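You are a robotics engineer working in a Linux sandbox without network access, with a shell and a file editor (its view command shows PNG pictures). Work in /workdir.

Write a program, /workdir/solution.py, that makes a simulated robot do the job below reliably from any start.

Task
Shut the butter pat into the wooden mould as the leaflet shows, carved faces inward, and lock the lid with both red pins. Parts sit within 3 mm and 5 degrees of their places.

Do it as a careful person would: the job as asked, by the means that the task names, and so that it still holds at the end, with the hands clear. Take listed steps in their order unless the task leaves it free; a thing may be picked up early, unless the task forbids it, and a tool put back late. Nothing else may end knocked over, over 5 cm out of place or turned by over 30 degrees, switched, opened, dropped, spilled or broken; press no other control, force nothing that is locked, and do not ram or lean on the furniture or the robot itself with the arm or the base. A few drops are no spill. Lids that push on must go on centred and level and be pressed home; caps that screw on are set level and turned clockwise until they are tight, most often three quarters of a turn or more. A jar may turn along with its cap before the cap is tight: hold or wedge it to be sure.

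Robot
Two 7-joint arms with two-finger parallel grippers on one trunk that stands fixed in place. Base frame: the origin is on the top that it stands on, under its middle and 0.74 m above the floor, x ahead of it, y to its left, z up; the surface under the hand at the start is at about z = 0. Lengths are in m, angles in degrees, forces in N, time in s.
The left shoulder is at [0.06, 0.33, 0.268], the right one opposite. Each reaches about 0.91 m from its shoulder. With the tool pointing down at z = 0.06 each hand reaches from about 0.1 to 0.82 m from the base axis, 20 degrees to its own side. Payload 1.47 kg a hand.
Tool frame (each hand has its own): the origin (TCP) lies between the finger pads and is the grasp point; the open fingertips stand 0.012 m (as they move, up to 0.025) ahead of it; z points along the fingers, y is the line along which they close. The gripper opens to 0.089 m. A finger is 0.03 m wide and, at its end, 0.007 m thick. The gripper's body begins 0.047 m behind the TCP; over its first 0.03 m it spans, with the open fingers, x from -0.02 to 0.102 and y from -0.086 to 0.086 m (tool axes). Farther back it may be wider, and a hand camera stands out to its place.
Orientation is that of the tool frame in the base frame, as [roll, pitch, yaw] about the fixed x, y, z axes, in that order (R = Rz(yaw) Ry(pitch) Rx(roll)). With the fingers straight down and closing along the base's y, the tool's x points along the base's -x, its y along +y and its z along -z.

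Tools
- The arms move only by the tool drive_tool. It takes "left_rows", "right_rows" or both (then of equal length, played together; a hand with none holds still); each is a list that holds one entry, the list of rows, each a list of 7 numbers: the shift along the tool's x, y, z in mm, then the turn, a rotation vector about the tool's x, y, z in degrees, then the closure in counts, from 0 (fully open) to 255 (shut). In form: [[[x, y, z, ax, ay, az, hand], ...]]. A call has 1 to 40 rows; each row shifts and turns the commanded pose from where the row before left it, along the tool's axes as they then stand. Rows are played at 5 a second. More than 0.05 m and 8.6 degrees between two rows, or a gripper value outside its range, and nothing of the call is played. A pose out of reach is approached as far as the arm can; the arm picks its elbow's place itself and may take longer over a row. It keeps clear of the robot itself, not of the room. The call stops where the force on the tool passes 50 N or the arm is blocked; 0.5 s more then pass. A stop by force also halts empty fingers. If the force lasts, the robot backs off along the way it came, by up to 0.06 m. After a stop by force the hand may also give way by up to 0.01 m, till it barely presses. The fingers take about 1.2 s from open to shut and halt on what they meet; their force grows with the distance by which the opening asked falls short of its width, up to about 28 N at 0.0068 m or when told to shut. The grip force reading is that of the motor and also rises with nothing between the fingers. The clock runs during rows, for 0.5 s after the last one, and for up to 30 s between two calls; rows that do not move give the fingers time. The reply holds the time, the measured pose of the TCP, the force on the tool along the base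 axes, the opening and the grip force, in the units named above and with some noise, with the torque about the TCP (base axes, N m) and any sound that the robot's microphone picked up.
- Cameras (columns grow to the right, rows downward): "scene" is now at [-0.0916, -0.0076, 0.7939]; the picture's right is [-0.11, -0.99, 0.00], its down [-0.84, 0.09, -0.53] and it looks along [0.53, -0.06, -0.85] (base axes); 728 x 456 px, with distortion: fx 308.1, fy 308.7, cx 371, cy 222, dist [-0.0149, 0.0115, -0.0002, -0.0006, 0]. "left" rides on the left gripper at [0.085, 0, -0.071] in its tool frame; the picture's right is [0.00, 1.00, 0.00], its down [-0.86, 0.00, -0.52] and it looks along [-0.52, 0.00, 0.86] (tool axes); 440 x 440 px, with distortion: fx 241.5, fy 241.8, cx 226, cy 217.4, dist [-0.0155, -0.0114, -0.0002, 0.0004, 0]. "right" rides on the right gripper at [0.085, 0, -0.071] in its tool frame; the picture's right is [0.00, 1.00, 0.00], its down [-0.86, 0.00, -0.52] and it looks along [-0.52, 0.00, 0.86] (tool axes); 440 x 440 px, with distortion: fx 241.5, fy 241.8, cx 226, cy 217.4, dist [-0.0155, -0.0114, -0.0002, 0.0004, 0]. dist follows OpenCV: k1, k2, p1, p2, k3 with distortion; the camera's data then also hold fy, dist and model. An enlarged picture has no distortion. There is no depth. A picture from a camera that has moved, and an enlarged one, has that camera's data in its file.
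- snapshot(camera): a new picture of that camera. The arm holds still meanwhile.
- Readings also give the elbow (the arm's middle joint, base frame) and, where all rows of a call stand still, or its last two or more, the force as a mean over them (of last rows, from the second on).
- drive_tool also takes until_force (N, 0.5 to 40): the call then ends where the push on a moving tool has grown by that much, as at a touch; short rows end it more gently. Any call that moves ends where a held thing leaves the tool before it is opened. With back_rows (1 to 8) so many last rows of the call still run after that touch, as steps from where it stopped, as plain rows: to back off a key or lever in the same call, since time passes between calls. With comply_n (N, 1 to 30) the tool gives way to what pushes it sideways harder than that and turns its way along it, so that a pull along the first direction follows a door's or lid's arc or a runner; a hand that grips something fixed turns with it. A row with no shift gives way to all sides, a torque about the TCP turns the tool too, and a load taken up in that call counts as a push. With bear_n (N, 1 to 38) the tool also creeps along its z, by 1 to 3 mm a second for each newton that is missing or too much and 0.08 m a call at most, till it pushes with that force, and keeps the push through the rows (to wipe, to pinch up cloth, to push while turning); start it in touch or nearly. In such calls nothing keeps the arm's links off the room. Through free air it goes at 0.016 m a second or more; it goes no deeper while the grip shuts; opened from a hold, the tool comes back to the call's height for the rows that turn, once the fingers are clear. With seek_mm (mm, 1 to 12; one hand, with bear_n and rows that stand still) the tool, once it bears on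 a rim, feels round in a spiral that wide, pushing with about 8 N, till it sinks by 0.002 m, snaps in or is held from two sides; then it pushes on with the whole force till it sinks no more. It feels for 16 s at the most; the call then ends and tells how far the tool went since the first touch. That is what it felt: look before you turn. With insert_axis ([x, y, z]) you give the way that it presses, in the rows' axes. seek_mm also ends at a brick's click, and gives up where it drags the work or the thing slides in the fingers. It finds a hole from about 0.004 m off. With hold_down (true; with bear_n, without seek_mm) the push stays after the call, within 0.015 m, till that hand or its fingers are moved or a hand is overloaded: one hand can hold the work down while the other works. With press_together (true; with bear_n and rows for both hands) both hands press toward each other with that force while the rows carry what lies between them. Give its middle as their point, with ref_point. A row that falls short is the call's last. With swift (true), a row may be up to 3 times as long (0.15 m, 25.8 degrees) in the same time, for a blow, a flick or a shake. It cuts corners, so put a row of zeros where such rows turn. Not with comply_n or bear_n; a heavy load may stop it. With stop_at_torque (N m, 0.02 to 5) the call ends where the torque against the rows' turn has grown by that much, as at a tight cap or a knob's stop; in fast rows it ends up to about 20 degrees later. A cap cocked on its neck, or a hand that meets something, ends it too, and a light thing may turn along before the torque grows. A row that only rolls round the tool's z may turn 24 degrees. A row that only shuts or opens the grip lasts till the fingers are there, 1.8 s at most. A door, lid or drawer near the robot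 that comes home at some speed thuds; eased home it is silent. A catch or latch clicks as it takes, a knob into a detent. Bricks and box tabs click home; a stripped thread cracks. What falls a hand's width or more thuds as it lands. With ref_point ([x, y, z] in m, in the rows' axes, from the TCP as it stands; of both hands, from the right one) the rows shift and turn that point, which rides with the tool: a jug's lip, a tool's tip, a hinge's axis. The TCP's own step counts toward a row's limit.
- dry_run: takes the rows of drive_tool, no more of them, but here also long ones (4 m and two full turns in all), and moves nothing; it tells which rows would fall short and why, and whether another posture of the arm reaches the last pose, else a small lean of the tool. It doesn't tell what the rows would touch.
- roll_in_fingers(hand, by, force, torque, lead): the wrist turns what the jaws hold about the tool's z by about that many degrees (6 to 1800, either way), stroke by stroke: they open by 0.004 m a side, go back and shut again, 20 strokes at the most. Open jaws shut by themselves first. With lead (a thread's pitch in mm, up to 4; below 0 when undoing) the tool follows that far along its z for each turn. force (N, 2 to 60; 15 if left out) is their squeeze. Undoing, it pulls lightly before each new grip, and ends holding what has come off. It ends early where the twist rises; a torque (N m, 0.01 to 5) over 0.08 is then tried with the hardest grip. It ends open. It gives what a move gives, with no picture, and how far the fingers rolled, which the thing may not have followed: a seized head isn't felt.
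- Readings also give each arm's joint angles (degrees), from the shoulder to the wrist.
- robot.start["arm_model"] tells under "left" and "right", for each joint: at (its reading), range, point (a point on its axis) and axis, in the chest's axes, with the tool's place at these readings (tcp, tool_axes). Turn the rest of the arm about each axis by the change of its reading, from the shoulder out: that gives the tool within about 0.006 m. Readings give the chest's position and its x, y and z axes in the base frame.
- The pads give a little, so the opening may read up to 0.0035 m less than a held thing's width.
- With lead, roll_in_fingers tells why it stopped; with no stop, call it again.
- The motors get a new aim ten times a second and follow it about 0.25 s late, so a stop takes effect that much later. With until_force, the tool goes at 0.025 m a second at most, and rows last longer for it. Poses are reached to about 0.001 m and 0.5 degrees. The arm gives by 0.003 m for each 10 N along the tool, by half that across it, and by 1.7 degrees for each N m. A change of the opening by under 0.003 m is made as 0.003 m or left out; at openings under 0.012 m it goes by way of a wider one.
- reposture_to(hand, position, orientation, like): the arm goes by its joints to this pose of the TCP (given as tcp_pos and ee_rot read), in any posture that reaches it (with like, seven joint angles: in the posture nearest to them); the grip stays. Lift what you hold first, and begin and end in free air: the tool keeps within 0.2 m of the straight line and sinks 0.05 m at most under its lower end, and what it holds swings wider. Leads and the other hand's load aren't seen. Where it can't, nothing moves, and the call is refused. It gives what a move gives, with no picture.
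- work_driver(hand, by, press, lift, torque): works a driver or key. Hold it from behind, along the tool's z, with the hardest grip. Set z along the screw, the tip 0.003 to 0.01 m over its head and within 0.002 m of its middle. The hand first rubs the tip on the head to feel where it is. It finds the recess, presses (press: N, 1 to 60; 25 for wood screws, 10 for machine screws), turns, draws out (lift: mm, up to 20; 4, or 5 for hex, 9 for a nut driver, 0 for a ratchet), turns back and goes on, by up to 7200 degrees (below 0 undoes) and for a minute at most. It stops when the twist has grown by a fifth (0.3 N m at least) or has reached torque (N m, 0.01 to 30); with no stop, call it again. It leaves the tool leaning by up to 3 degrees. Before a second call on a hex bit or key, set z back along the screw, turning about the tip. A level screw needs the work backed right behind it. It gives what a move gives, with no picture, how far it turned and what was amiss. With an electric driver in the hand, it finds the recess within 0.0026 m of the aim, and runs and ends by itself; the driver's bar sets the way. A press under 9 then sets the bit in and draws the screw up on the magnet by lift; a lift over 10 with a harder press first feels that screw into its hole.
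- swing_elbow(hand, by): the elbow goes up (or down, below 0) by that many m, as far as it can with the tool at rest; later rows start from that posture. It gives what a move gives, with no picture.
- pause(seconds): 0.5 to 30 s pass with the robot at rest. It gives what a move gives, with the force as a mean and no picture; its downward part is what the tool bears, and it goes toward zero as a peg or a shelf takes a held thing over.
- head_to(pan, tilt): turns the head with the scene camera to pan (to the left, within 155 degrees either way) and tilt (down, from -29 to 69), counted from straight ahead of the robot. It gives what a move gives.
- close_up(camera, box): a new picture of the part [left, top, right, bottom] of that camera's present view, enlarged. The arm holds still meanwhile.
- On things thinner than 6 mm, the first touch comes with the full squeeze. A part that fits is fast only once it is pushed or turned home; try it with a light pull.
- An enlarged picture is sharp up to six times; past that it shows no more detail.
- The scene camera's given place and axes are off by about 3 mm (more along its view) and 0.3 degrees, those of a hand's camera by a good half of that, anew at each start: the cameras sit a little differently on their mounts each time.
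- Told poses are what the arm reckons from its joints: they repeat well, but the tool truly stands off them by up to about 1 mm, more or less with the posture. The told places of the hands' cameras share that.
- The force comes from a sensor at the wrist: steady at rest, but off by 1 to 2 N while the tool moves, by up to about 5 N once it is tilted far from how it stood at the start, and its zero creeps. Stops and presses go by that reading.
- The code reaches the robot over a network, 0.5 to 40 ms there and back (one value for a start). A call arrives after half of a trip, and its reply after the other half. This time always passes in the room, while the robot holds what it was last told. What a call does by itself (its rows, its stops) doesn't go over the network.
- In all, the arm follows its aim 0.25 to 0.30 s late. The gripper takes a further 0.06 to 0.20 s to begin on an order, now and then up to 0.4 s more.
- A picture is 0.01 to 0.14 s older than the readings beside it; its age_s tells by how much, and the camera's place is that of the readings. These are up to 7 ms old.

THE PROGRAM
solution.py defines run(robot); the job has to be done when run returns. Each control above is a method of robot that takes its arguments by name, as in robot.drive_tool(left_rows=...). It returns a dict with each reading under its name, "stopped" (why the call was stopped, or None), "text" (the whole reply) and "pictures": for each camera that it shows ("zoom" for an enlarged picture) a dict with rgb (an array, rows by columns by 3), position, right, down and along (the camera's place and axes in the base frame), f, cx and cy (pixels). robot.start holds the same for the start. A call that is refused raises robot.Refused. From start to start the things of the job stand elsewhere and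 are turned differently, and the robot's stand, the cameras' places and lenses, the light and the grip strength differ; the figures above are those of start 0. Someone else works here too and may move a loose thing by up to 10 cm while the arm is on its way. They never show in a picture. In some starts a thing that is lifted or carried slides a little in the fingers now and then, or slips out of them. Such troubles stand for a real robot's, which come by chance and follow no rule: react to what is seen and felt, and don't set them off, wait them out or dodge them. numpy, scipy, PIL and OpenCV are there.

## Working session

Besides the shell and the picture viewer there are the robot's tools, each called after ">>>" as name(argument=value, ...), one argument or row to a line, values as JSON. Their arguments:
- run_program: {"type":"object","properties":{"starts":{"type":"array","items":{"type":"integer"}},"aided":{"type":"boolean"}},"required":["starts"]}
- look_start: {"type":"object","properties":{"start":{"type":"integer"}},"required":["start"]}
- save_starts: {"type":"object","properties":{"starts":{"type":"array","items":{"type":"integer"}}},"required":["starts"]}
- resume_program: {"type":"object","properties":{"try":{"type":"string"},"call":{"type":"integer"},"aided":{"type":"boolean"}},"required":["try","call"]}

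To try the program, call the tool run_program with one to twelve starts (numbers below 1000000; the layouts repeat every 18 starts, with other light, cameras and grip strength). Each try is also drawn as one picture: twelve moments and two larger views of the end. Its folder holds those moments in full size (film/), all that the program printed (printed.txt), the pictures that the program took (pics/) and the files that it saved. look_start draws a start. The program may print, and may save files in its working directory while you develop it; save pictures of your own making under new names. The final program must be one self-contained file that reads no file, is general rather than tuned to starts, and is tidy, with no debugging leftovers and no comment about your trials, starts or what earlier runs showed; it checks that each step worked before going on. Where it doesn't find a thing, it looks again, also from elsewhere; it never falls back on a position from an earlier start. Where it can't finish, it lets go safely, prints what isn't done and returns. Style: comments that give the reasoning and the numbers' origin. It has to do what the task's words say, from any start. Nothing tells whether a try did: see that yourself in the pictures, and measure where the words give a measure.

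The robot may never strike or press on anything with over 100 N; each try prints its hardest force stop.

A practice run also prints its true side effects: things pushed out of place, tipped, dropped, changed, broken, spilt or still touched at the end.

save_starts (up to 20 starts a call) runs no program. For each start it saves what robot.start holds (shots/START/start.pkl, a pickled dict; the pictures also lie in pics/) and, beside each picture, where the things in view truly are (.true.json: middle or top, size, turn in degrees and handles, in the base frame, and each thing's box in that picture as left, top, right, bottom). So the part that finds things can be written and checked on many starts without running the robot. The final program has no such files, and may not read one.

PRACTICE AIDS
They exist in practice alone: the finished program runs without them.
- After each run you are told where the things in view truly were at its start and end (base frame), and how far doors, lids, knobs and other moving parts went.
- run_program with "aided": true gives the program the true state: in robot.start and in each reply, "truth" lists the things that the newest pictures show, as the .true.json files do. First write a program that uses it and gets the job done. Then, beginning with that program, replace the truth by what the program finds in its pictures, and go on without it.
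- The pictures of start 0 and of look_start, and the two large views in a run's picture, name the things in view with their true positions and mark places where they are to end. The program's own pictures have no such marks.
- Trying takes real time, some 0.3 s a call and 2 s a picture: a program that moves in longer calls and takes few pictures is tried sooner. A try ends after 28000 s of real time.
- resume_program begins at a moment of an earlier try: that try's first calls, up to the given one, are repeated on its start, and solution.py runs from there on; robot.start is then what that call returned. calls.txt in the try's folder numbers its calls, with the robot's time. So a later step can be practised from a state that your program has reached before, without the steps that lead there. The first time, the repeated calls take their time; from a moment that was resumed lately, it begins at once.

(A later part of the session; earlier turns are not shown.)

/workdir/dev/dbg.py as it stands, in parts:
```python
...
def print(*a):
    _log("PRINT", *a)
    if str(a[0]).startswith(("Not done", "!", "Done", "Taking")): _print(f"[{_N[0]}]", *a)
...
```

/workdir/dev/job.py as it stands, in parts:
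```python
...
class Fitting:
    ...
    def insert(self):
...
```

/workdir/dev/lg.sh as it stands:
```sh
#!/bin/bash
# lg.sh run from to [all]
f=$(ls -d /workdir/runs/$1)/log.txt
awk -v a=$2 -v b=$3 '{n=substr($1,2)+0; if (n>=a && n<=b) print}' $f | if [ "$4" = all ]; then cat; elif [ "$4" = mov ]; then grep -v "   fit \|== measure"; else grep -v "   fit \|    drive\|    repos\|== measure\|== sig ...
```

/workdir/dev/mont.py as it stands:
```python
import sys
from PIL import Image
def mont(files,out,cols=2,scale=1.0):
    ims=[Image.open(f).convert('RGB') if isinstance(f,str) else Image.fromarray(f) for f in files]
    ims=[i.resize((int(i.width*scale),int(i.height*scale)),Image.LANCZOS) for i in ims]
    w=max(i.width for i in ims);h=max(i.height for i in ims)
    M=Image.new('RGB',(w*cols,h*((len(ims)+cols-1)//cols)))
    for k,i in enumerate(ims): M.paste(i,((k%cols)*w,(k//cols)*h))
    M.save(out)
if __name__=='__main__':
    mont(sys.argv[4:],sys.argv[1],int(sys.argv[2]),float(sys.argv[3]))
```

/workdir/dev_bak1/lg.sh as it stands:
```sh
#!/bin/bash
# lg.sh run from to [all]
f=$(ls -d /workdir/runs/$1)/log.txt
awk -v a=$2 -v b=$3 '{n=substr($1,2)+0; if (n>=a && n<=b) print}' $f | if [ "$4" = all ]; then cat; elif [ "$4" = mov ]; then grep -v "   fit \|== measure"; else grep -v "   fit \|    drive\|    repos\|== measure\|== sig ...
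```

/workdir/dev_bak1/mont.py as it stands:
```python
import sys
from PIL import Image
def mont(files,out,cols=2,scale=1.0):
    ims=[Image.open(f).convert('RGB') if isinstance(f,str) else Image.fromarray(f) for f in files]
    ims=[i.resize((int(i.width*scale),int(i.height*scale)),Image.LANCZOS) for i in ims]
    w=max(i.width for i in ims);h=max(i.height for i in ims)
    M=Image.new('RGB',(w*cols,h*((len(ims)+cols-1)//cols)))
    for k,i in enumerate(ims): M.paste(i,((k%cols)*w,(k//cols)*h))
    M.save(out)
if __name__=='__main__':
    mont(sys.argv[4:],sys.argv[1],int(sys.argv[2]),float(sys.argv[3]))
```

>>> run_program(
  starts=[80,81,82,83,84,85,86,87,88,89,90,91],
)

```text
start 80: the program ran to its end; ended at 619 s after 547 calls; force stops 0; side effects: none; picture: runs/021_start80/film.png
truly, at the start (base frame, m): butter mould base middle [0.418, -0.075, 0.058], turned 106.0 degrees; tall carved side middle [0.168, 0.064, 0.044], turned 1.0 degrees; low carved side middle [0.169, 0.004, 0.04], turned 1.0 degrees; tall carved side middle [0.17, -0.056, 0.044], turned 1.0 degrees; low carved side middle [0.171, -0.116, 0.04], turned 1.0 degrees; butter pat middle [0.689, -0.285, 0.023], turned 91.0 degrees; mould lid middle [0.655, 0.011, 0.035], turned -112.0 degrees; locking pin middle [0.774, -0.093, 0.027], turned 1.0 degrees; locking pin middle [0.839, -0.092, 0.027], turned 1.0 degrees; slotted rack middle [0.17, -0.026, 0.011], turned 1.0 degrees
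truly, at the end (base frame, m): butter mould base middle [0.419, -0.075, 0.058], turned 107.0 degrees; tall carved side middle [0.381, -0.086, 0.044], turned 107.0 degrees; low carved side middle [0.407, -0.036, 0.048], turned 17.0 degrees; tall carved side middle [0.457, -0.063, 0.044], turned -73.0 degrees; low carved side middle [0.43, -0.112, 0.048], turned -163.0 degrees; mould lid middle [0.42, -0.075, 0.093], turned -73.0 degrees; locking pin middle [0.398, -0.001, 0.095], turned -73.0 degrees; locking pin middle [0.442, -0.149, 0.095], turned -74.0 degrees; thermos pump button middle [0.48, 0.71, 0.304], slid to -0.0 (shut 0.0, open 0.026); pump thermos lid middle [0.48, 0.709, 0.275], turned to 0.0 degrees (shut 0.0, open 100.0); pump thermos middle [0.48, 0.709, 0.135], turned 0.0 degrees; dinner plate middle [0.22, 0.63, 0.021], turned -90.0 degrees
truly, parts that move: pump thermos lid turns from 0 (shut) to 100 (open) degrees: 0 at the start, 0 to 0 on the way, 0 at the end; thermos pump button slides from 0 (shut) to 26 (open) mm: -0 at the start, -0 to -0 on the way, -0 at the end
[44] Taking stock again, as the left hand was stopped: stopped in row 8 (left hand): the held thing left the tool; the commanded pose is now the measured one.
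[547] Done: the mould is shut and locked.

start 81: the program ran to its end; ended at 542 s after 474 calls; force stops 0; side effects: none; picture: runs/021_start81/film.png
truly, at the start (base frame, m): butter mould base middle [0.243, 0.094, 0.058], turned -162.0 degrees; tall carved side middle [0.406, 0.337, 0.044], turned -109.0 degrees; low carved side middle [0.349, 0.356, 0.04], turned -109.0 degrees; tall carved side middle [0.292, 0.375, 0.044], turned -109.0 degrees; low carved side middle [0.236, 0.394, 0.04], turned -109.0 degrees; butter pat middle [0.118, -0.119, 0.023], turned -36.0 degrees; mould lid middle [0.39, -0.301, 0.035], turned -113.0 degrees; locking pin middle [0.26, -0.21, 0.027], turned -90.0 degrees; locking pin middle [0.26, -0.275, 0.027], turned -90.0 degrees; slotted rack middle [0.321, 0.366, 0.011], turned -109.0 degrees; butter board middle [0.325, -0.19, 0.013], turned -90.0 degrees; butter mould leaflet middle [0.603, -0.255, 0.133], turned -85.0 degrees
truly, at the end (base frame, m): butter mould base middle [0.243, 0.094, 0.058], turned -162.0 degrees; tall carved side middle [0.254, 0.055, 0.044], turned -162.0 degrees; low carved side middle [0.204, 0.081, 0.048], turned 108.0 degrees; tall carved side middle [0.23, 0.132, 0.044], turned 18.0 degrees; low carved side middle [0.28, 0.106, 0.048], turned -72.0 degrees; mould lid middle [0.243, 0.094, 0.093], turned -162.0 degrees; locking pin middle [0.317, 0.116, 0.095], turned 17.0 degrees; locking pin middle [0.169, 0.069, 0.095], turned 18.0 degrees
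[474] Done: the mould is shut and locked.

start 82: the program ran to its end; ended at 686 s after 580 calls; force stops 0; side effects: none; picture: runs/021_start82/film.png
truly, at the start (base frame, m): butter mould base middle [0.281, 0.127, 0.058], turned 0.0 degrees; tall carved side middle [0.408, 0.405, 0.044], turned -78.0 degrees; low carved side middle [0.349, 0.392, 0.04], turned -78.0 degrees; tall carved side middle [0.291, 0.379, 0.044], turned -78.0 degrees; low carved side middle [0.232, 0.366, 0.04], turned -78.0 degrees; butter pat middle [0.077, -0.119, 0.023], turned -140.0 degrees; mould lid middle [0.38, -0.261, 0.035], turned -83.0 degrees; locking pin middle [0.26, -0.21, 0.027], turned -90.0 degrees; locking pin middle [0.26, -0.275, 0.027], turned -90.0 degrees; butter board middle [0.325, -0.19, 0.013], turned -90.0 degrees; butter mould leaflet middle [0.573, -0.252, 0.133], turned -91.0 degrees; slotted rack middle [0.32, 0.386, 0.011], turned -78.0 degrees
truly, at the end (base frame, m): butter mould base middle [0.28, 0.129, 0.058], turned 0.0 degrees; tall carved side middle [0.28, 0.089, 0.044], turned 180.0 degrees; low carved side middle [0.24, 0.129, 0.048], turned 89.0 degrees; tall carved side middle [0.281, 0.169, 0.044], turned 0.0 degrees; low carved side middle [0.32, 0.129, 0.048], turned -90.0 degrees; mould lid middle [0.281, 0.129, 0.093], turned 0.0 degrees; locking pin middle [0.202, 0.128, 0.095], turned 1.0 degrees; locking pin middle [0.359, 0.129, 0.095], turned -1.0 degrees
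[186] Taking stock again, as the left hand was stopped: stopped in row 5 (left hand): the held thing left the tool; the commanded pose is now the measured one.
[306] Taking stock again, as the butter has slipped out.
[580] Done: the mould is shut and locked.

start 83: the program ran to its end; ended at 512 s after 475 calls; force stops 0; side effects: none; picture: runs/021_start83/film.png
truly, at the start (base frame, m): butter mould base middle [0.456, -0.097, 0.058], turned -101.0 degrees; tall carved side middle [0.212, 0.068, 0.044], turned -3.0 degrees; low carved side middle [0.209, 0.008, 0.04], turned -3.0 degrees; tall carved side middle [0.205, -0.052, 0.044], turned -3.0 degrees; low carved side middle [0.202, -0.111, 0.04], turned -3.0 degrees; butter pat middle [0.718, -0.207, 0.023], turned -177.0 degrees; mould lid middle [0.679, 0.079, 0.035], turned 175.0 degrees; locking pin middle [0.76, -0.09, 0.027], turned 0.0 degrees; locking pin middle [0.825, -0.09, 0.027], turned 0.0 degrees; slotted rack middle [0.207, -0.022, 0.011], turned -3.0 degrees
truly, at the end (base frame, m): butter mould base middle [0.456, -0.097, 0.058], turned -102.0 degrees; tall carved side middle [0.496, -0.105, 0.044], turned -102.0 degrees; low carved side middle [0.465, -0.058, 0.048], turned -12.0 degrees; tall carved side middle [0.417, -0.089, 0.044], turned 79.0 degrees; low carved side middle [0.449, -0.136, 0.048], turned 168.0 degrees; butter pat middle [0.456, -0.098, 0.041], turned 175.0 degrees; mould lid middle [0.457, -0.097, 0.093], turned -102.0 degrees; locking pin middle [0.442, -0.173, 0.095], turned 79.0 degrees; locking pin middle [0.473, -0.02, 0.095], turned 78.0 degrees; thermos pump button middle [0.48, 0.71, 0.304], slid to -0.0 (shut 0.0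, open 0.026); pump thermos lid middle [0.48, 0.709, 0.275], turned to 0.0 degrees (shut 0.0, open 100.0); pump thermos middle [0.48, 0.709, 0.135], turned 0.0 degrees; dinner plate middle [0.22, 0.63, 0.021], turned -90.0 degrees
truly, parts that move: pump thermos lid turns from 0 (shut) to 100 (open) degrees: 0 at the start, 0 to 0 on the way, 0 at the end; thermos pump button slides from 0 (shut) to 26 (open) mm: -0 at the start, -0 to -0 on the way, -0 at the end
[475] Done: the mould is shut and locked.

start 84: the program ran to its end; ended at 1006 s after 720 calls; force stops 0; side effects: none; picture: runs/021_start84/film.png
truly, at the start (base frame, m): butter mould base middle [0.215, 0.111, 0.058], turned 11.0 degrees; tall carved side middle [0.358, 0.4, 0.044], turned -74.0 degrees; low carved side middle [0.3, 0.384, 0.04], turned -74.0 degrees; tall carved side middle [0.242, 0.367, 0.044], turned -74.0 degrees; low carved side middle [0.184, 0.351, 0.04], turned -74.0 degrees; butter pat middle [0.128, -0.166, 0.029], turned 149.0 degrees; mould lid middle [0.341, -0.338, 0.035], turned 88.0 degrees; locking pin middle [0.21, -0.26, 0.027], turned -90.0 degrees; locking pin middle [0.21, -0.325, 0.027], turned -90.0 degrees; slotted rack middle [0.271, 0.376, 0.011], turned -74.0 degrees; butter mould leaflet middle [0.567, -0.28, 0.133], turned -87.0 degrees; butter board middle [0.275, -0.24, 0.013], turned -90.0 degrees
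truly, at the end (base frame, m): butter mould base middle [0.215, 0.111, 0.058], turned 11.0 degrees; tall carved side middle [0.222, 0.072, 0.044], turned -169.0 degrees; low carved side middle [0.254, 0.119, 0.048], turned -79.0 degrees; tall carved side middle [0.208, 0.151, 0.044], turned 11.0 degrees; low carved side middle [0.176, 0.104, 0.048], turned 101.0 degrees; mould lid middle [0.215, 0.111, 0.093], turned 11.0 degrees; locking pin middle [0.292, 0.125, 0.095], turned 10.0 degrees; locking pin middle [0.139, 0.095, 0.095], turned 11.0 degrees
truly, parts that move: pump thermos lid turns from 0 (shut) to 100 (open) degrees: 0 at the start, 0 to 0 on the way, 0 at the end
[194] Taking stock again, as the left arm was stopped: stopped (left hand): the held thing left the tool; the commanded pose is now the measured one.
[240] Taking stock again, as the low side has to be laid down in a better way.
[415] Taking stock again, as the lid isn't where it should be.
[612] Taking stock again, as the pin has slid too far in the fingers.
[720] Done: the mould is shut and locked.

start 85: the program ran to its end; ended at 581 s after 498 calls; force stops 0; side effects: none; picture: runs/021_start85/film.png
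truly, at the start (base frame, m): butter mould base middle [0.325, -0.252, 0.058], turned -35.0 degrees; tall carved side middle [0.414, 0.136, 0.044], turned -80.0 degrees; low carved side middle [0.355, 0.126, 0.04], turned -80.0 degrees; tall carved side middle [0.296, 0.116, 0.044], turned -80.0 degrees; low carved side middle [0.237, 0.105, 0.04], turned -80.0 degrees; butter pat middle [0.19, -0.504, 0.033], turned -153.0 degrees; mould lid middle [0.373, -0.526, 0.035], turned -80.0 degrees; locking pin middle [0.253, -0.567, 0.027], turned -80.0 degrees; locking pin middle [0.264, -0.631, 0.027], turned -80.0 degrees; slotted rack middle [0.326, 0.121, 0.011], turned -80.0 degrees; butter board middle [0.314, -0.536, 0.013], turned -80.0 degrees
truly, at the end (base frame, m): butter mould base middle [0.325, -0.252, 0.058], turned -35.0 degrees; tall carved side middle [0.347, -0.219, 0.044], turned -35.0 degrees; low carved side middle [0.292, -0.229, 0.048], turned 56.0 degrees; tall carved side middle [0.302, -0.285, 0.044], turned 145.0 degrees; low carved side middle [0.358, -0.275, 0.048], turned -125.0 degrees; butter pat middle [0.326, -0.252, 0.041], turned -34.0 degrees; mould lid middle [0.326, -0.252, 0.093], turned -34.0 degrees; locking pin middle [0.261, -0.206, 0.095], turned -34.0 degrees; locking pin middle [0.39, -0.296, 0.095], turned -34.0 degrees
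[498] Done: the mould is shut and locked.

start 86: the program ran to its end; ended at 593 s after 548 calls; force stops 0; side effects: none; picture: runs/021_start86/film.png
truly, at the start (base frame, m): butter mould base middle [0.414, -0.116, 0.058], turned 120.0 degrees; tall carved side middle [0.183, 0.061, 0.044], turned -4.0 degrees; low carved side middle [0.179, 0.001, 0.04], turned -4.0 degrees; tall carved side middle [0.175, -0.058, 0.044], turned -4.0 degrees; low carved side middle [0.171, -0.118, 0.04], turned -4.0 degrees; butter pat middle [0.716, -0.273, 0.023], turned 78.0 degrees; mould lid middle [0.659, 0.018, 0.035], turned -1.0 degrees; locking pin middle [0.76, -0.09, 0.027], turned 0.0 degrees; locking pin middle [0.825, -0.09, 0.027], turned 0.0 degrees; slotted rack middle [0.177, -0.028, 0.011], turned -4.0 degrees
truly, at the end (base frame, m): butter mould base middle [0.415, -0.116, 0.058], turned 120.0 degrees; tall carved side middle [0.45, -0.096, 0.044], turned -60.0 degrees; low carved side middle [0.434, -0.151, 0.048], turned -150.0 degrees; tall carved side middle [0.38, -0.136, 0.044], turned 120.0 degrees; low carved side middle [0.395, -0.081, 0.048], turned 30.0 degrees; butter pat middle [0.415, -0.116, 0.041], turned 65.0 degrees; mould lid middle [0.416, -0.116, 0.093], turned -60.0 degrees; locking pin middle [0.376, -0.048, 0.095], turned -60.0 degrees; locking pin middle [0.454, -0.184, 0.095], turned -60.0 degrees; thermos pump button middle [0.48, 0.71, 0.304], slid to -0.0 (shut 0.0, open 0.026); pump thermos lid middle [0.48, 0.709, 0.275], turned to 0.0 degrees (shut 0.0, open 100.0); pump thermos middle [0.48, 0.709, 0.135], turned 0.0 degrees; dinner plate middle [0.22, 0.63, 0.021], turned -90.0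 degrees
truly, parts that move: pump thermos lid turns from 0 (shut) to 100 (open) degrees: 0 at the start, 0 to 0 on the way, 0 at the end; thermos pump button slides from 0 (shut) to 26 (open) mm: -0 at the start, -0 to -0 on the way, -0 at the end
[548] Done: the mould is shut and locked.

start 87: the program ran to its end; ended at 528 s after 474 calls; force stops 0; side effects: none; picture: runs/021_start87/film.png
truly, at the start (base frame, m): butter mould base middle [0.193, 0.116, 0.058], turned 123.0 degrees; tall carved side middle [0.416, 0.357, 0.044], turned -87.0 degrees; low carved side middle [0.356, 0.354, 0.04], turned -87.0 degrees; tall carved side middle [0.296, 0.351, 0.044], turned -87.0 degrees; low carved side middle [0.236, 0.347, 0.04], turned -87.0 degrees; butter pat middle [0.154, -0.198, 0.023], turned 1.0 degrees; mould lid middle [0.424, -0.242, 0.035], turned -82.0 degrees; locking pin middle [0.26, -0.21, 0.027], turned -90.0 degrees; locking pin middle [0.26, -0.275, 0.027], turned -90.0 degrees; butter board middle [0.325, -0.19, 0.013], turned -90.0 degrees; butter mould leaflet middle [0.609, -0.253, 0.133], turned -92.0 degrees; slotted rack middle [0.326, 0.352, 0.011], turned -87.0 degrees
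truly, at the end (base frame, m): butter mould base middle [0.193, 0.117, 0.058], turned 122.0 degrees; tall carved side middle [0.159, 0.096, 0.044], turned 122.0 degrees; low carved side middle [0.171, 0.151, 0.048], turned 32.0 degrees; tall carved side middle [0.226, 0.138, 0.044], turned -58.0 degrees; low carved side middle [0.214, 0.083, 0.048], turned -148.0 degrees; mould lid middle [0.193, 0.117, 0.093], turned -58.0 degrees; locking pin middle [0.235, 0.051, 0.095], turned -58.0 degrees; locking pin middle [0.151, 0.182, 0.095], turned -57.0 degrees
[474] Done: the mould is shut and locked.

start 88: the program ran to its end; ended at 699 s after 586 calls; force stops 0; side effects: none; picture: runs/021_start88/film.png
truly, at the start (base frame, m): butter mould base middle [0.293, 0.131, 0.058], turned -167.0 degrees; tall carved side middle [0.418, 0.385, 0.044], turned -83.0 degrees; low carved side middle [0.358, 0.378, 0.04], turned -83.0 degrees; tall carved side middle [0.299, 0.37, 0.044], turned -83.0 degrees; low carved side middle [0.239, 0.362, 0.04], turned -83.0 degrees; butter pat middle [0.203, -0.161, 0.033], turned -124.0 degrees; mould lid middle [0.359, -0.299, 0.035], turned -103.0 degrees; locking pin middle [0.242, -0.237, 0.027], turned -98.0 degrees; locking pin middle [0.233, -0.302, 0.027], turned -98.0 degrees; butter board middle [0.309, -0.226, 0.013], turned -98.0 degrees; butter mould leaflet middle [0.63, -0.219, 0.133], turned -93.0 degrees; slotted rack middle [0.328, 0.374, 0.011], turned -83.0 degrees
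truly, at the end (base frame, m): butter mould base middle [0.292, 0.132, 0.058], turned -167.0 degrees; tall carved side middle [0.301, 0.093, 0.044], turned -167.0 degrees; low carved side middle [0.253, 0.122, 0.048], turned 103.0 degrees; tall carved side middle [0.283, 0.171, 0.044], turned 13.0 degrees; low carved side middle [0.331, 0.14, 0.048], turned -77.0 degrees; mould lid middle [0.292, 0.132, 0.093], turned -167.0 degrees; locking pin middle [0.369, 0.149, 0.095], turned 13.0 degrees; locking pin middle [0.217, 0.113, 0.095], turned 14.0 degrees
[194] Taking stock again, as the left hand was stopped: stopped in row 19 (left hand): the held thing left the tool; the commanded pose is now the measured one.
[412] Taking stock again, as the left hand was stopped: stopped in row 15 (left hand): the held thing left the tool; the commanded pose is now the measured one.
[586] Done: the mould is shut and locked.

start 89: the program ran to its end; ended at 581 s after 498 calls; force stops 0; side effects: none; picture: runs/021_start89/film.png
truly, at the start (base frame, m): butter mould base middle [0.2, -0.105, 0.058], turned 109.0 degrees; tall carved side middle [0.365, 0.162, 0.044], turned -83.0 degrees; low carved side middle [0.305, 0.155, 0.04], turned -83.0 degrees; tall carved side middle [0.245, 0.148, 0.044], turned -83.0 degrees; low carved side middle [0.186, 0.141, 0.04], turned -83.0 degrees; butter pat middle [0.175, -0.409, 0.033], turned 7.0 degrees; mould lid middle [0.307, -0.343, 0.033], turned 78.0 degrees; locking pin middle [0.197, -0.487, 0.027], turned -95.0 degrees; locking pin middle [0.191, -0.551, 0.027], turned -95.0 degrees; slotted rack middle [0.275, 0.151, 0.011], turned -83.0 degrees; butter board middle [0.263, -0.473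, 0.013], turned -95.0 degrees
truly, at the end (base frame, m): butter mould base middle [0.2, -0.105, 0.058], turned 109.0 degrees; tall carved side middle [0.238, -0.092, 0.044], turned -72.0 degrees; low carved side middle [0.187, -0.067, 0.048], turned 19.0 degrees; tall carved side middle [0.162, -0.118, 0.044], turned 108.0 degrees; low carved side middle [0.212, -0.143, 0.048], turned -161.0 degrees; butter pat middle [0.199, -0.106, 0.041], turned 10.0 degrees; mould lid middle [0.2, -0.105, 0.093], turned 109.0 degrees; locking pin middle [0.176, -0.031, 0.095], turned 109.0 degrees; locking pin middle [0.226, -0.178, 0.095], turned 109.0 degrees
truly, parts that move: thermos pump button slides from 0 (shut) to 26 (open) mm: -0 at the start, -0 to -0 on the way, -0 at the end; pump thermos lid turns from 0 (shut) to 100 (open) degrees: 0 at the start, 0 to 0 on the way, 0 at the end
[498] Done: the mould is shut and locked.

start 90: the program ran to its end; ended at 711 s after 569 calls; force stops 0; side effects: none; picture: runs/021_start90/film.png
truly, at the start (base frame, m): butter mould base middle [0.451, -0.088, 0.058], turned 64.0 degrees; tall carved side middle [0.163, 0.06, 0.044], turned 6.0 degrees; low carved side middle [0.169, 0.001, 0.04], turned 6.0 degrees; tall carved side middle [0.175, -0.059, 0.044], turned 6.0 degrees; low carved side middle [0.181, -0.119, 0.04], turned 6.0 degrees; butter pat middle [0.741, -0.208, 0.023], turned 172.0 degrees; mould lid middle [0.704, 0.033, 0.035], turned -161.0 degrees; locking pin middle [0.76, -0.09, 0.027], turned 0.0 degrees; locking pin middle [0.825, -0.09, 0.027], turned 0.0 degrees; slotted rack middle [0.172, -0.029, 0.011], turned 6.0 degrees; butter board middle [0.74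, -0.025, 0.013], turned 0.0 degrees
truly, at the end (base frame, m): butter mould base middle [0.451, -0.088, 0.058], turned 64.0 degrees; tall carved side middle [0.487, -0.104, 0.044], turned -116.0 degrees; low carved side middle [0.468, -0.051, 0.048], turned -26.0 degrees; tall carved side middle [0.415, -0.07, 0.044], turned 64.0 degrees; low carved side middle [0.433, -0.124, 0.048], turned 154.0 degrees; mould lid middle [0.451, -0.089, 0.093], turned -115.0 degrees; locking pin middle [0.419, -0.158, 0.095], turned 65.0 degrees; locking pin middle [0.485, -0.017, 0.095], turned 64.0 degrees; thermos pump button middle [0.48, 0.71, 0.304], slid to -0.0 (shut 0.0, open 0.026); pump thermos lid middle [0.48, 0.709, 0.275], turned to 0.0 degrees (shut 0.0, open 100.0); pump thermos middle [0.48, 0.709, 0.135], turned 0.0 degrees; dinner plate middle [0.22, 0.63, 0.021], turned -90.0 degrees
truly, parts that move: pump thermos lid turns from 0 (shut) to 100 (open) degrees: 0 at the start, 0 to 0 on the way, 0 at the end; thermos pump button slides from 0 (shut) to 26 (open) mm: -0 at the start, -0 to -0 on the way, -0 at the end
[457] Taking stock again, as the pin has slid too far in the fingers.
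[569] Done: the mould is shut and locked.

start 91: the program ran to its end; ended at 873 s after 689 calls; force stops 0; side effects: none; picture: runs/021_start91/film.png
truly, at the start (base frame, m): butter mould base middle [0.255, 0.103, 0.058], turned 31.0 degrees; tall carved side middle [0.361, 0.339, 0.044], turned -101.0 degrees; low carved side middle [0.302, 0.35, 0.04], turned -101.0 degrees; tall carved side middle [0.243, 0.362, 0.044], turned -101.0 degrees; low carved side middle [0.185, 0.374, 0.04], turned -101.0 degrees; butter pat middle [0.181, -0.175, 0.033], turned 62.0 degrees; mould lid middle [0.322, -0.288, 0.035], turned 81.0 degrees; locking pin middle [0.197, -0.251, 0.027], turned -88.0 degrees; locking pin middle [0.199, -0.316, 0.027], turned -88.0 degrees; butter mould leaflet middle [0.552, -0.258, 0.133], turned -91.0 degrees; slotted rack middle [0.273, 0.356, 0.011], turned -101.0 degrees; butter board middle [0.261, -0.229, 0.013], turned -88.0 degrees
truly, at the end (base frame, m): butter mould base middle [0.255, 0.104, 0.058], turned 31.0 degrees; tall carved side middle [0.276, 0.069, 0.044], turned -149.0 degrees; low carved side middle [0.29, 0.125, 0.048], turned -59.0 degrees; tall carved side middle [0.235, 0.138, 0.044], turned 31.0 degrees; low carved side middle [0.221, 0.083, 0.048], turned 121.0 degrees; mould lid middle [0.255, 0.103, 0.093], turned -149.0 degrees; locking pin middle [0.322, 0.143, 0.095], turned 31.0 degrees; locking pin middle [0.188, 0.063, 0.095], turned -121.0 degrees
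truly, parts that move: thermos pump button slides from 0 (shut) to 26 (open) mm: -0 at the start, -0 to -0 on the way, -0 at the end; pump thermos lid turns from 0 (shut) to 100 (open) degrees: 0 at the start, 0 to 0 on the way, 0 at the end
[328] Taking stock again, as the lid has slipped out.
[485] Taking stock again, as no free way for the right arm.
[534] Taking stock again, as no free way for the right arm.
[580] Taking stock again, as the left hand was stopped: stopped in row 25 (left hand): the held thing left the tool; the commanded pose is now the measured one.
[688] Done: the mould is shut and locked.
```

```bash
cd /workdir; ls runs/021_start91 runs/021_start91/film; cat runs/021_start91/printed.txt | head; for s in 80 82 84 88 90 91; do echo "=== $s"; grep  "PRINT\|found\|real time" runs/021_start$s/log.txt | cut -c1-130 ; done
```

```text
runs/021_start91:
calls.txt
film
film.png
log.pkl
log.txt
pics
printed.txt
solution.py

runs/021_start91/film:
00_0s.png
01_32s.png
02_69s.png
03_105s.png
04_153s.png
05_216s.png
06_342s.png
07_454s.png
08_593s.png
09_684s.png
10_770s.png
11_873s.png
[328] Taking stock again, as the lid has slipped out.
[485] Taking stock again, as no free way for the right arm.
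[534] Taking stock again, as no free way for the right arm.
[580] Taking stock again, as the left hand was stopped: stopped in row 25 (left hand): the held thing left the tool; the commanded pose is now the measured one.
[688] Done: the mould is shut and locked.
=== 80
[44 65s] PRINT Taking stock again, as the left hand was stopped: stopped in row 8 (left hand): the held thing left the tool; the c
[58 92s]       found (179.6,-55.7,9.0 y-179.2 t0.3) True
[547 619s] PRINT Done: the mould is shut and locked.
[547 619s] real time 2785.773181915283 cpu 75.249340306
=== 82
[186 204s] PRINT Taking stock again, as the left hand was stopped: stopped in row 5 (left hand): the held thing left the tool; the
[192 211s]       found (348.3,384.2,7.2 y102.9 t0.5) True
[306 337s] PRINT Taking stock again, as the butter has slipped out.
[317 360s]       found (76.1,-119.6,1.0 y12.8 t1.4) True
[580 686s] PRINT Done: the mould is shut and locked.
[580 686s] real time 2951.2456364631653 cpu 92.777319835
=== 84
[194 232s] PRINT Taking stock again, as the left arm was stopped: stopped (left hand): the held thing left the tool; the commanded
[207 257s]       found (292.6,209.0,7.5 y-4.3 t89.1) True
[240 308s] PRINT Taking stock again, as the low side has to be laid down in a better way.
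[261 354s]       found (420.6,200.4,1.0 y30.6 t0.8) True
[415 566s] PRINT Taking stock again, as the lid isn't where it should be.
[435 607s]       found (418.6,177.4,0.5 y-4.4 t0.3) True
[468 665s]       found (449.7,136.8,0.6 y-3.4 t0.3) True
[612 847s] PRINT Taking stock again, as the pin has slid too far in the fingers.
[632 892s]       found (221.4,-39.4,5.2 y-0.6 t0.2) True
[720 1006s] PRINT Done: the mould is shut and locked.
[720 1006s] real time 3765.320913553238 cpu 211.089913821
=== 88
[194 218s] PRINT Taking stock again, as the left hand was stopped: stopped in row 19 (left hand): the held thing left the tool; th
[202 228s]       found (294.7,254.1,-0.5 y13.5 t0.2) True
[412 480s] PRINT Taking stock again, as the left hand was stopped: stopped in row 15 (left hand): the held thing left the tool; th
[426 506s]       found (293.9,-74.1,9.9 y-120.5 t9.0) True
[586 699s] PRINT Done: the mould is shut and locked.
[586 699s] real time 2920.8422753810883 cpu 94.310071994
=== 90
[457 536s] PRINT Taking stock again, as the pin has slid too far in the fingers.
[479 582s]       found None True
[569 711s] PRINT Done: the mould is shut and locked.
[569 711s] real time 3031.7946631908417 cpu 105.426424008
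=== 91
[211 243s] REFUSED reposture_to was refused: it found no way there; nothing moved
[328 374s] PRINT Taking stock again, as the lid has slipped out.
[341 395s]       found (309.9,-288.0,8.6 y81.1 t0.2) True
[485 564s] PRINT Taking stock again, as no free way for the right arm.
[502 607s]       found (200.1,-318.1,25.9 y1.9 t0.1) True
[534 650s] PRINT Taking stock again, as no free way for the right arm.
[550 690s]       found (199.7,-318.1,25.8 y1.6 t0.2) True
[580 743s] PRINT Taking stock again, as the left hand was stopped: stopped in row 25 (left hand): the held thing left the tool; th
[590 760s]       found (177.0,-213.4,14.6 y121.0 t1.3) True
[688 873s] PRINT Done: the mould is shut and locked.
[688 873s] real time 3389.029124736786 cpu 147.02359148
```

View /workdir/runs/021_start91/film.png

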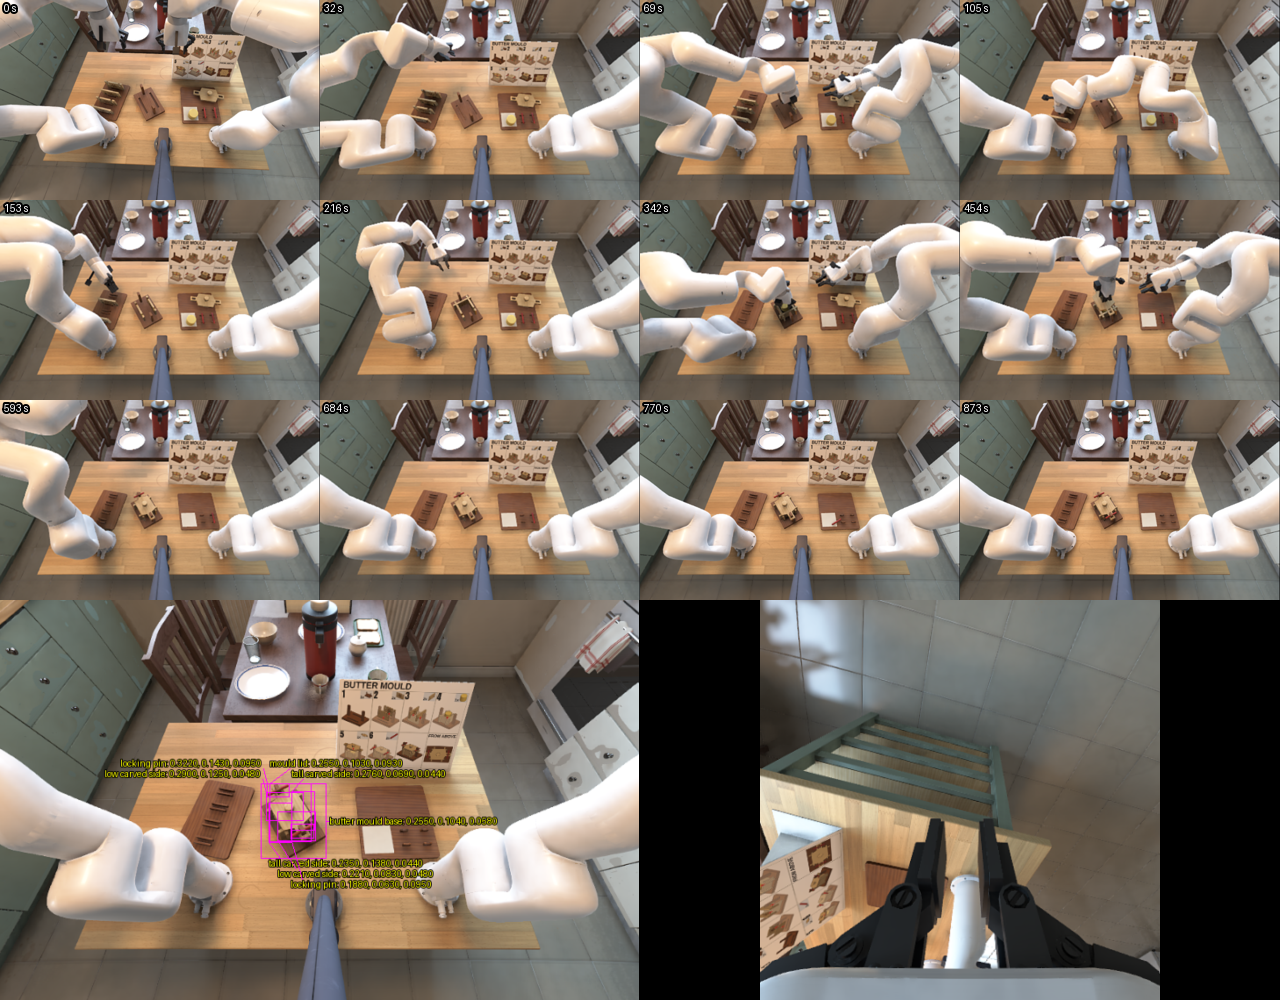

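```bash
cd /workdir; dev/lg.sh 021_start91 660 689 | cut -c1-150; python3 - <<'E'
import sys,glob; sys.path.insert(0,'dev')
from mont import mont
from PIL import Image
import numpy as np
fs=sorted(glob.glob('runs/021_start91/pics/*.png'))[-6:]
print(fs)
mont([np.array(Image.open(f).convert('RGB')) for f in fs],'pics/a.png',3,1)
E
```

```text
[664 838s]   off seat [-0.05  0.16 -0.81 -0.    0.29 -0.04] m0.99
[664 838s] == withdraw pin
[669 841s]   off seat [-0.05  0.14 -0.87  0.    0.28  0.07] m0.96
[669 841s] == review 
[669 841s] == look_twice   0.13
[682 864s]       review True [-78.17  -0.14  94.94  -0.09   0.09  90.04] [78.47 -0.47 95.31 -0.06  0.06 89.79]
[688 873s] PRINT Done: the mould is shut and locked.
[688 873s] real time 3389.029124736786 cpu 147.02359148
['runs/021_start91/pics/716_zoom.png', 'runs/021_start91/pics/719_zoom.png', 'runs/021_start91/pics/720_zoom.png', 'runs/021_start91/pics/721_zoom.png', 'runs/021_start91/pics/726_zoom.png', 'runs/021_start91/pics/735_zoom.png']
```

View /workdir/pics/a.png

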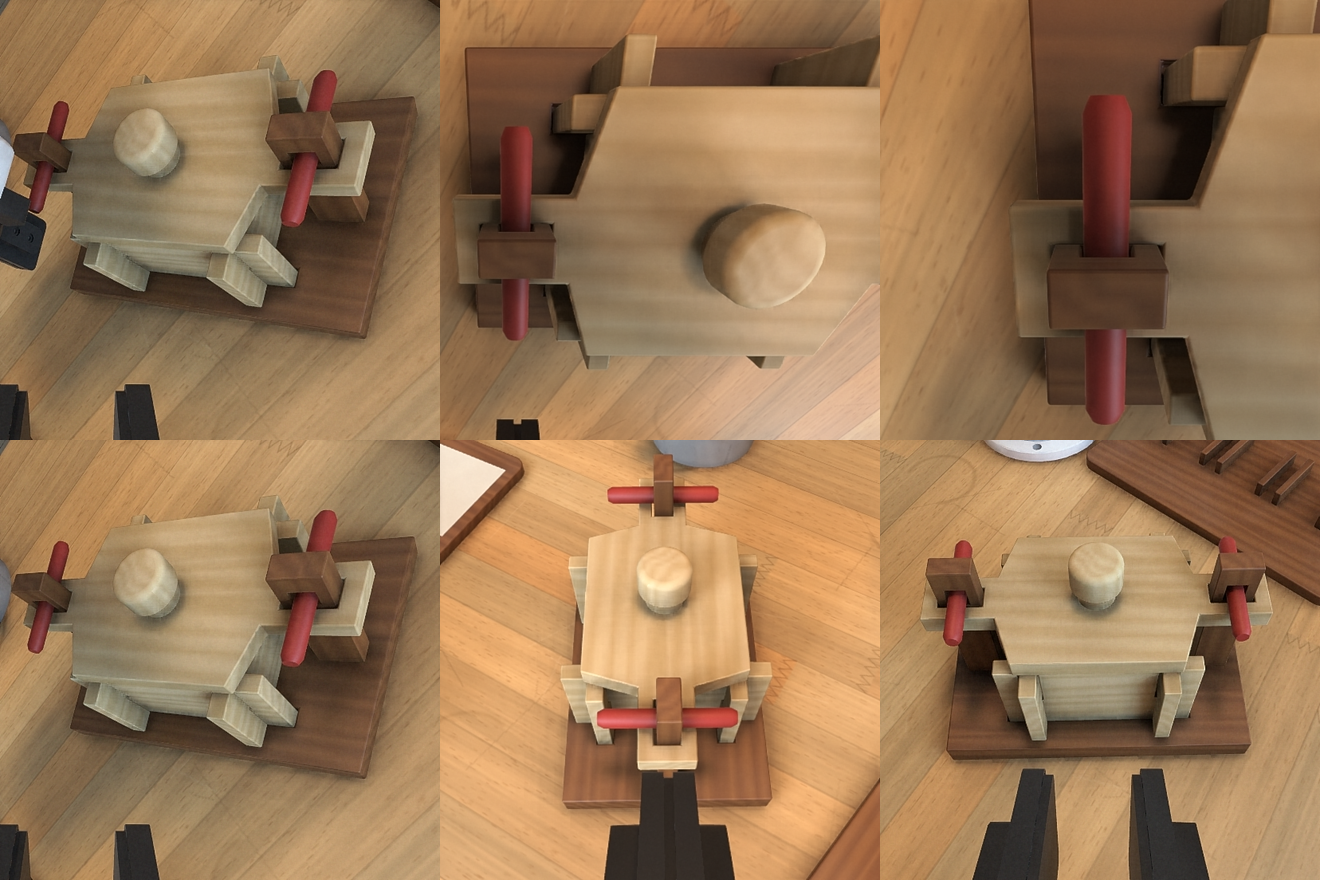

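```bash
cd /workdir; dev/lg.sh 021_start91 465 490 mov | cut -c1-140; echo; dev/lg.sh 021_start84 385 470 mov | grep -v "^\[[0-9]* [0-9]*s\]       \(leaf\|board\|rack\|tall\|low\|pin\|butter\)" | cut -c1-150 | head -110
```

```text
[466 540s]   off seat [-0.04 -0.6  -0.74  0.   -0.13 -0.19] m0.96
[466 540s] == run pin
[466 540s] == lodged pin
[466 540s] == approach pin
[466 540s] == choose pin
[467 546s]     drive l 1 (350.1,95.7,165.0 y120.5 t0.4) F[-0.3 -0.3  0.4] o19.9 g0.0  
[468 547s]     repos r 0 (626.3,-206.9,441.7 y126.5 t82.3) F[-0.7 -1.5 -0.7] o18.5 g0.1  dq3
[469 548s]     repos r 0 (688.4,-619.4,414.0 y70.9 t74.3) F[-0.6 -2.   1.6] o18.5 g0.1  dq1
[470 550s]     repos r 0 (458.5,-984.2,416.7 y16.3 t67.5) F[-0.3 -0.1  2.1] o18.5 g0.2  dq3
[471 551s]     repos r 0 (183.5,-1007.6,371.4 y-53.2 t30.4) F[0.  0.4 0.8] o18.5 g0.0  dq6
[472 553s]     repos r 0 (187.5,-850.0,369.3 y-75.7 t3.9) F[-0.3  0.4 -0.6] o18.5 g0.1  dq9
[473 555s]     repos l 0 (195.4,-275.8,117.2 y1.7 t25.1) F[ 0.1 -0.1  0.5] o19.9 g0.2  dq1
[473 555s] == hover pin
[476 556s]     drive l 4 (195.9,-284.0,99.5 y1.8 t25.1) F[-0.1 -0.2  0.7] o19.9 g0.1  
[479 558s]     drive l 5 (195.9,-294.0,77.3 y1.7 t25.0) F[-0.1  0.3  0.6] o19.9 g0.1  
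[481 558s] == pick pin
[482 559s]     drive l 2 (196.6,-297.0,71.5 y1.7 t25.0) F[-0.1  0.3  0.6] o19.9 g0.0  
[483 561s]     drive l 6 (196.8,-309.3,46.5 y1.8 t25.0) F[-0.2 -0.1  0.5] o19.9 g0.2  
[484 562s]     drive l 1 (196.9,-309.0,46.2 y1.8 t25.0) F[-0.1  0.   0.4] o10.1 g27.8  
[485 564s]     drive l 6 (196.7,-308.5,76.2 y1.8 t25.0) F[ 0.  -0.1  0.2] o10.1 g27.3  
[485 564s] == bring pin
[485 564s] == carry pin 
[485 564s] TROUBLE in carry no free way for the right arm
[485 564s] TROUBLE in bring no free way for the right arm
[485 564s] TROUBLE in run no free way for the right arm
[485 564s] PRINT Taking stock again, as no free way for the right arm.
[485 564s] == recover pin
[485 564s] == clear_hand pin
[485 564s] == withdraw pin
[486 568s]     drive l 6 (197.5,-309.0,106.2 y1.8 t25.0) F[ 0.1 -0.1  0.6] o10.1 g27.6  
[487 571s]     drive l 12 (197.0,-309.8,164.9 y1.8 t25.1) F[ 0.3 -0.1  0.5] o10.1 g27.7  
[487 571s] == lay_down pin
[487 571s] == carry pin 
[487 571s] TROUBLE in carry no free way for the right arm
[488 581s]     drive l 26 (197.6,-310.7,48.5 y1.8 t25.0) F[ 0.3 -0.1  0.4] o10.1 g28.0 stopped in row 26 (left hand): the force on the tool 
[489 582s]     pause r 0 (187.6,-850.3,369.8 y-75.6 t3.9) F[-0.2  0.4 -0.3] o18.5 g0.1  
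[490 583s]     drive l 1 (197.7,-310.8,48.6 y1.8 t25.0) F[ 0.2 -0.2  0.6] o19.5 g0.1  

[385 526s]     drive l 1 (218.0,110.8,103.0 y11.2 t13.9) F[ 0.  -0.4 -0.6] o66.4 g0.1  
[385 526s] == finish butter
[385 526s] == withdraw butter
[386 527s]     drive l 6 (218.1,111.1,132.9 y11.2 t13.9) F[ 0.  -0.5 -0.7] o66.4 g0.1  
[387 529s]     drive l 7 (218.1,111.0,165.0 y11.2 t13.8) F[ 0.1 -0.5 -0.7] o66.4 g0.1  
[390 529s]   off seat [ 0.73 -0.57  0.55 -0.2  -0.52  0.  ] m1.00
[390 529s] == run lid
[390 529s] == lodged lid
[390 529s] == approach lid
[390 529s] == choose lid
[391 533s]     drive r 1 (332.2,-87.0,187.4 y120.3 t76.4) F[-4.1 -0.6 -1.1] o55.2 g0.1  
[392 535s]     repos l 0 (473.6,219.9,348.7 y24.2 t27.9) F[ 0.3 -0.5  0.1] o66.4 g0.1  dq2
[393 536s]     repos l 0 (554.0,586.3,435.6 y50.4 t33.3) F[ 0.6 -0.9  1.8] o66.1 g0.0  dq1
[394 538s]     repos l 0 (532.8,579.3,369.6 y39.3 t5.1) F[ 0.3 -0.4  0.2] o66.4 g0.1  dq5
[395 539s]     repos l 0 (185.3,851.0,370.0 y75.4 t4.6) F[ 0.1 -0.5  0.7] o66.4 g0.0  dq8
[396 542s]     repos r 0 (364.9,-338.1,144.6 y178.7 t14.4) F[-1.   0.2 -0.7] o55.2 g0.0  dq2
[396 542s] == hover lid
[399 544s]     drive r 5 (363.1,-339.3,122.2 y178.1 t14.9) F[-1.2  0.1 -0.6] o55.2 g0.0  
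[402 546s]     drive r 5 (355.5,-339.4,98.5 y178.1 t14.9) F[-1.2  0.  -0.4] o55.2 g0.1  
[404 546s] == pick lid
[405 547s]     drive r 2 (354.3,-339.4,92.0 y178.2 t14.9) F[-1.4 -0.2 -0.3] o55.2 g0.0  
[406 549s]     drive r 6 (346.6,-339.0,63.9 y178.2 t14.9) F[-1.4 -0.4 -0.7] o55.2 g0.0  
[407 550s]     drive r 1 (346.6,-339.1,64.0 y178.2 t14.9) F[-1.1  0.  -0.4] o30.0 g28.1  
[408 552s]     pause r 0 (346.6,-339.1,64.0 y178.2 t14.9) F[-0.9 -0.1 -0.4] o30.0 g27.6  
[409 554s]     drive r 6 (346.6,-338.1,94.5 y178.2 t15.2) F[-1.4 -0.1 -1.9] o30.0 g27.6  
[409 554s] == bring lid
[409 554s] == carry lid 
[410 559s]     drive r 25 (213.5,105.2,195.8 y101.3 t15.3) F[-0.3 -0.6 -1.4] o29.7 g27.8  
[412 562s]     repos l 0 (334.8,689.6,499.4 y54.6 t3.9) F[ 0.1 -0.9  0.4] o66.1 g0.1  dq5
[413 566s]     repos l 0 (412.3,229.9,205.0 y-149.0 t76.1) F[ 0.9 -0.5 -1.7] o66.4 g0.1  dq0
[413 566s] == insert lid
[413 566s] == sight lid
[415 566s] TROUBLE in measure the lid isn't where it should be
[415 566s] TROUBLE in sight the lid isn't where it should be
[415 566s] TROUBLE in insert the lid isn't where it should be
[415 566s] TROUBLE in run the lid isn't where it should be
[415 566s] PRINT Taking stock again, as the lid isn't where it should be.
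[415 566s] == recover lid
[415 566s] == clear_hand lid
[415 566s] == withdraw lid
[416 570s]     drive r 1 (214.0,104.3,197.2 y101.2 t15.2) F[-0.6 -0.8 -1.4] o29.7 g27.9  
[416 570s] == lay_down lid
[416 570s] == carry lid 
[417 572s]     repos l 0 (431.3,235.3,217.1 y-90.4 t65.5) F[ 0.5 -0.6 -1.9] o66.4 g0.0  dq0
[418 574s]     repos l 0 (451.4,520.1,420.9 y-16.9 t9.7) F[ 0.  -0.4 -0.3] o66.4 g0.0  dq4
[419 576s]     repos l 0 (187.4,850.3,369.2 y75.3 t4.2) F[ 0.2 -1.1  0.6] o66.1 g0.0  dq8
[420 579s]     drive r 11 (419.8,173.5,196.9 y90.2 t15.1) F[-1.  -0.6 -1.6] o29.7 g27.4  
[421 585s]     drive r 25 (420.2,172.6,72.3 y89.8 t15.2) F[-0.3 -0.8 -1. ] o29.7 g28.3  
[422 586s]     drive r 5 (420.3,173.4,54.4 y89.8 t15.1) F[-0.5 -0.1 -1.3] o29.7 g27.7 stopped in row 5 (right hand): the force on the tool changed by 
[423 588s]     pause r 0 (420.2,172.6,54.2 y89.8 t15.1) F[-0.4 -0.2 -1. ] o29.7 g27.7  
[424 589s]     drive r 1 (420.1,172.6,54.2 y89.8 t15.1) F[-0.2 -0.3 -0.1] o55.7 g0.0  
[425 591s]     drive r 7 (420.1,163.9,87.9 y89.8 t15.1) F[-0.7 -0.6  0.2] o55.7 g0.1  
[425 591s] == withdraw lid
[426 593s]     drive r 6 (420.6,163.8,118.1 y89.8 t15.2) F[-0.4 -0.3 -0.5] o55.7 g0.1  
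[427 596s]     drive r 10 (420.4,163.5,164.6 y89.8 t15.2) F[-0.2 -0.6 -0.1] o55.7 g0.1  
[427 596s] == retrieve  lid
[427 596s] == look_twice   0.15
[428 598s]     repos r 0 (663.0,-281.9,521.8 y38.7 t38.2) F[0.7 0.3 0.8] o55.7 g0.1  dq4
[429 600s]     repos r 0 (383.5,-829.9,599.9 y-37.3 t40.9) F[1.2 1.1 0.6] o55.7 g0.0  dq7
[430 601s]     repos r 0 (187.2,-849.5,368.6 y-75.5 t4.2) F[-0.3  0.  -0.3] o55.7 g0.0  dq8
[431 603s]     repos l 0 (513.3,422.1,377.4 y70.9 t20.4) F[ 0.3 -0.3  0.3] o66.4 g0.0  dq2
[432 605s]     repos l 0 (332.7,28.5,181.9 y60.0 t56.3) F[ 0.4 -0.5  1.6] o66.4 g0.0  dq2
[434 607s]     repos l 0 (454.2,23.7,197.1 y41.9 t48.7) F[ 0.2 -0.4  0.1] o66.4 g0.1  dq0
[435 607s]       found (418.6,177.4,0.5 y-4.4 t0.3) True
[435 607s] == survey 
[436 613s]     repos l 0 (511.3,431.4,508.9 y64.3 t24.9) F[-0.4 -0.8  0.3] o66.4 g0.1  dq2
[437 615s]     repos l 0 (187.4,849.6,369.1 y75.2 t4.4) F[ 0.2 -0.8  0.1] o66.4 g0.0  dq9
[443 616s]       base (213.5,111.3,-1.0 y10.7 t0.3)  
[443 616s]       lid (418.6,177.4,0.5 y-4.4 t0.3)  
[443 616s] == review 
[443 616s] == look_twice   0.13
[444 626s]     repos l 0 (325.6,720.3,413.2 y55.4 t11.2) F[ 0.1 -1.1  0.4] o66.4 g0.1  dq6
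[445 629s]     repos l 0 (425.6,554.7,382.0 y-77.9 t36.0) F[ 0.9 -0.9  1.3] o66.4 g0.0  dq1
[446 631s]     repos l 0 (300.9,262.4,208.5 y-119.6 t56.2) F[ 0.3 -0.9 -1. ] o66.4 g0.0  dq0
[448 633s]     repos l 0 (387.9,113.2,208.5 y-179.0 t56.2) F[ 0.  -0.3 -1.8] o66.4 g0.1  dq1
[449 633s]       review True [-39.98  -0.06  19.62  -0.74  -0.79 -90.36] [ 0.82 -0.52 18.22 -0.33 -1.03  0.  ]
[449 633s] == run lid
[449 633s] == lodged lid
[449 633s] == approach lid
[449 633s] == choose lid
[450 637s]     repos l 0 (488.5,467.9,403.3 y-51.6 t8.0) F[ 0.1 -0.8 -0.4] o66.4 g0.1  dq4
[451 640s]     repos l 0 (187.6,850.7,369.7 y75.4 t4.4) F[-0.2 -0.8  0.4] o66.4 g0.1  dq9
[452 642s]     repos r 0 (547.5,-583.9,582.4 y-9.8 t33.7) F[1.2 0.7 0.9] o55.7 g0.1  dq2
[453 644s]     repos r 0 (681.1,-69.0,504.6 y59.8 t39.9) F[ 1.7 -0.3  0.9] o55.7 g0.1  dq3
[454 646s]     repos r 0 (416.5,176.6,136.8 y85.8 t0.2) F[-0.1 -0.6  0. ] o55.7 g0.1  dq1
[454 646s] == hover lid
[457 649s]     drive r 4 (419.3,175.9,117.9 y85.6 t0.4) F[-0.3  0.  -0.3] o55.7 g0.1  
[458 649s] == withdraw lid
[459 651s]     drive r 6 (419.3,175.6,148.7 y85.6 t0.4) F[-0.1  0.1 -0.2] o55.7 g0.0  
[460 652s]     drive r 4 (419.3,175.7,165.3 y85.6 t0.4) F[-0.2 -0.3 -0.4] o55.7 g0.0  
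[460 652s] == retrieve  lid
[460 652s] == look_twice   0.15
[461 654s]     repos r 0 (648.1,-291.7,529.3 y28.2 t33.2) F[0.7 0.3 0.7] o55.7 g0.0  dq4
[462 657s]     repos r 0 (334.9,-833.2,587.4 y-48.3 t34.0) F[1.3 0.2 0.9] o55.7 g0.1  dq7
[463 659s]     repos r 0 (188.5,-848.4,370.0 y-75.4 t4.2) F[-0.3 -0.1 -0.8] o55.7 g0.0  dq8
[464 661s]     repos l 0 (517.4,416.3,382.8 y69.9 t19.4) F[-0.1 -0.6  0.3] o66.4 g0.0  dq5
[465 663s]     repos l 0 (333.3,24.8,181.6 y59.8 t56.5) F[ 0.5 -0.7  1.7] o66.4 g0.1  dq2
[467 665s]     repos l 0 (454.8,20.6,197.5 y42.6 t48.8) F[ 0.  -0.6  0.2] o66.4 g0.1  dq0
[468 665s]       found (449.7,136.8,0.6 y-3.4 t0.3) True
[468 665s] == choose lid
[469 670s]     repos l 0 (510.9,427.8,514.7 y64.5 t25.5) F[ 0.1 -0.8  0.2] o66.4 g0.1  dq3
[470 673s]     repos l 0 (187.2,850.3,369.5 y75.5 t4.2) F[ 0.1 -0.8  0.3] o66.4 g0.0  dq8
```

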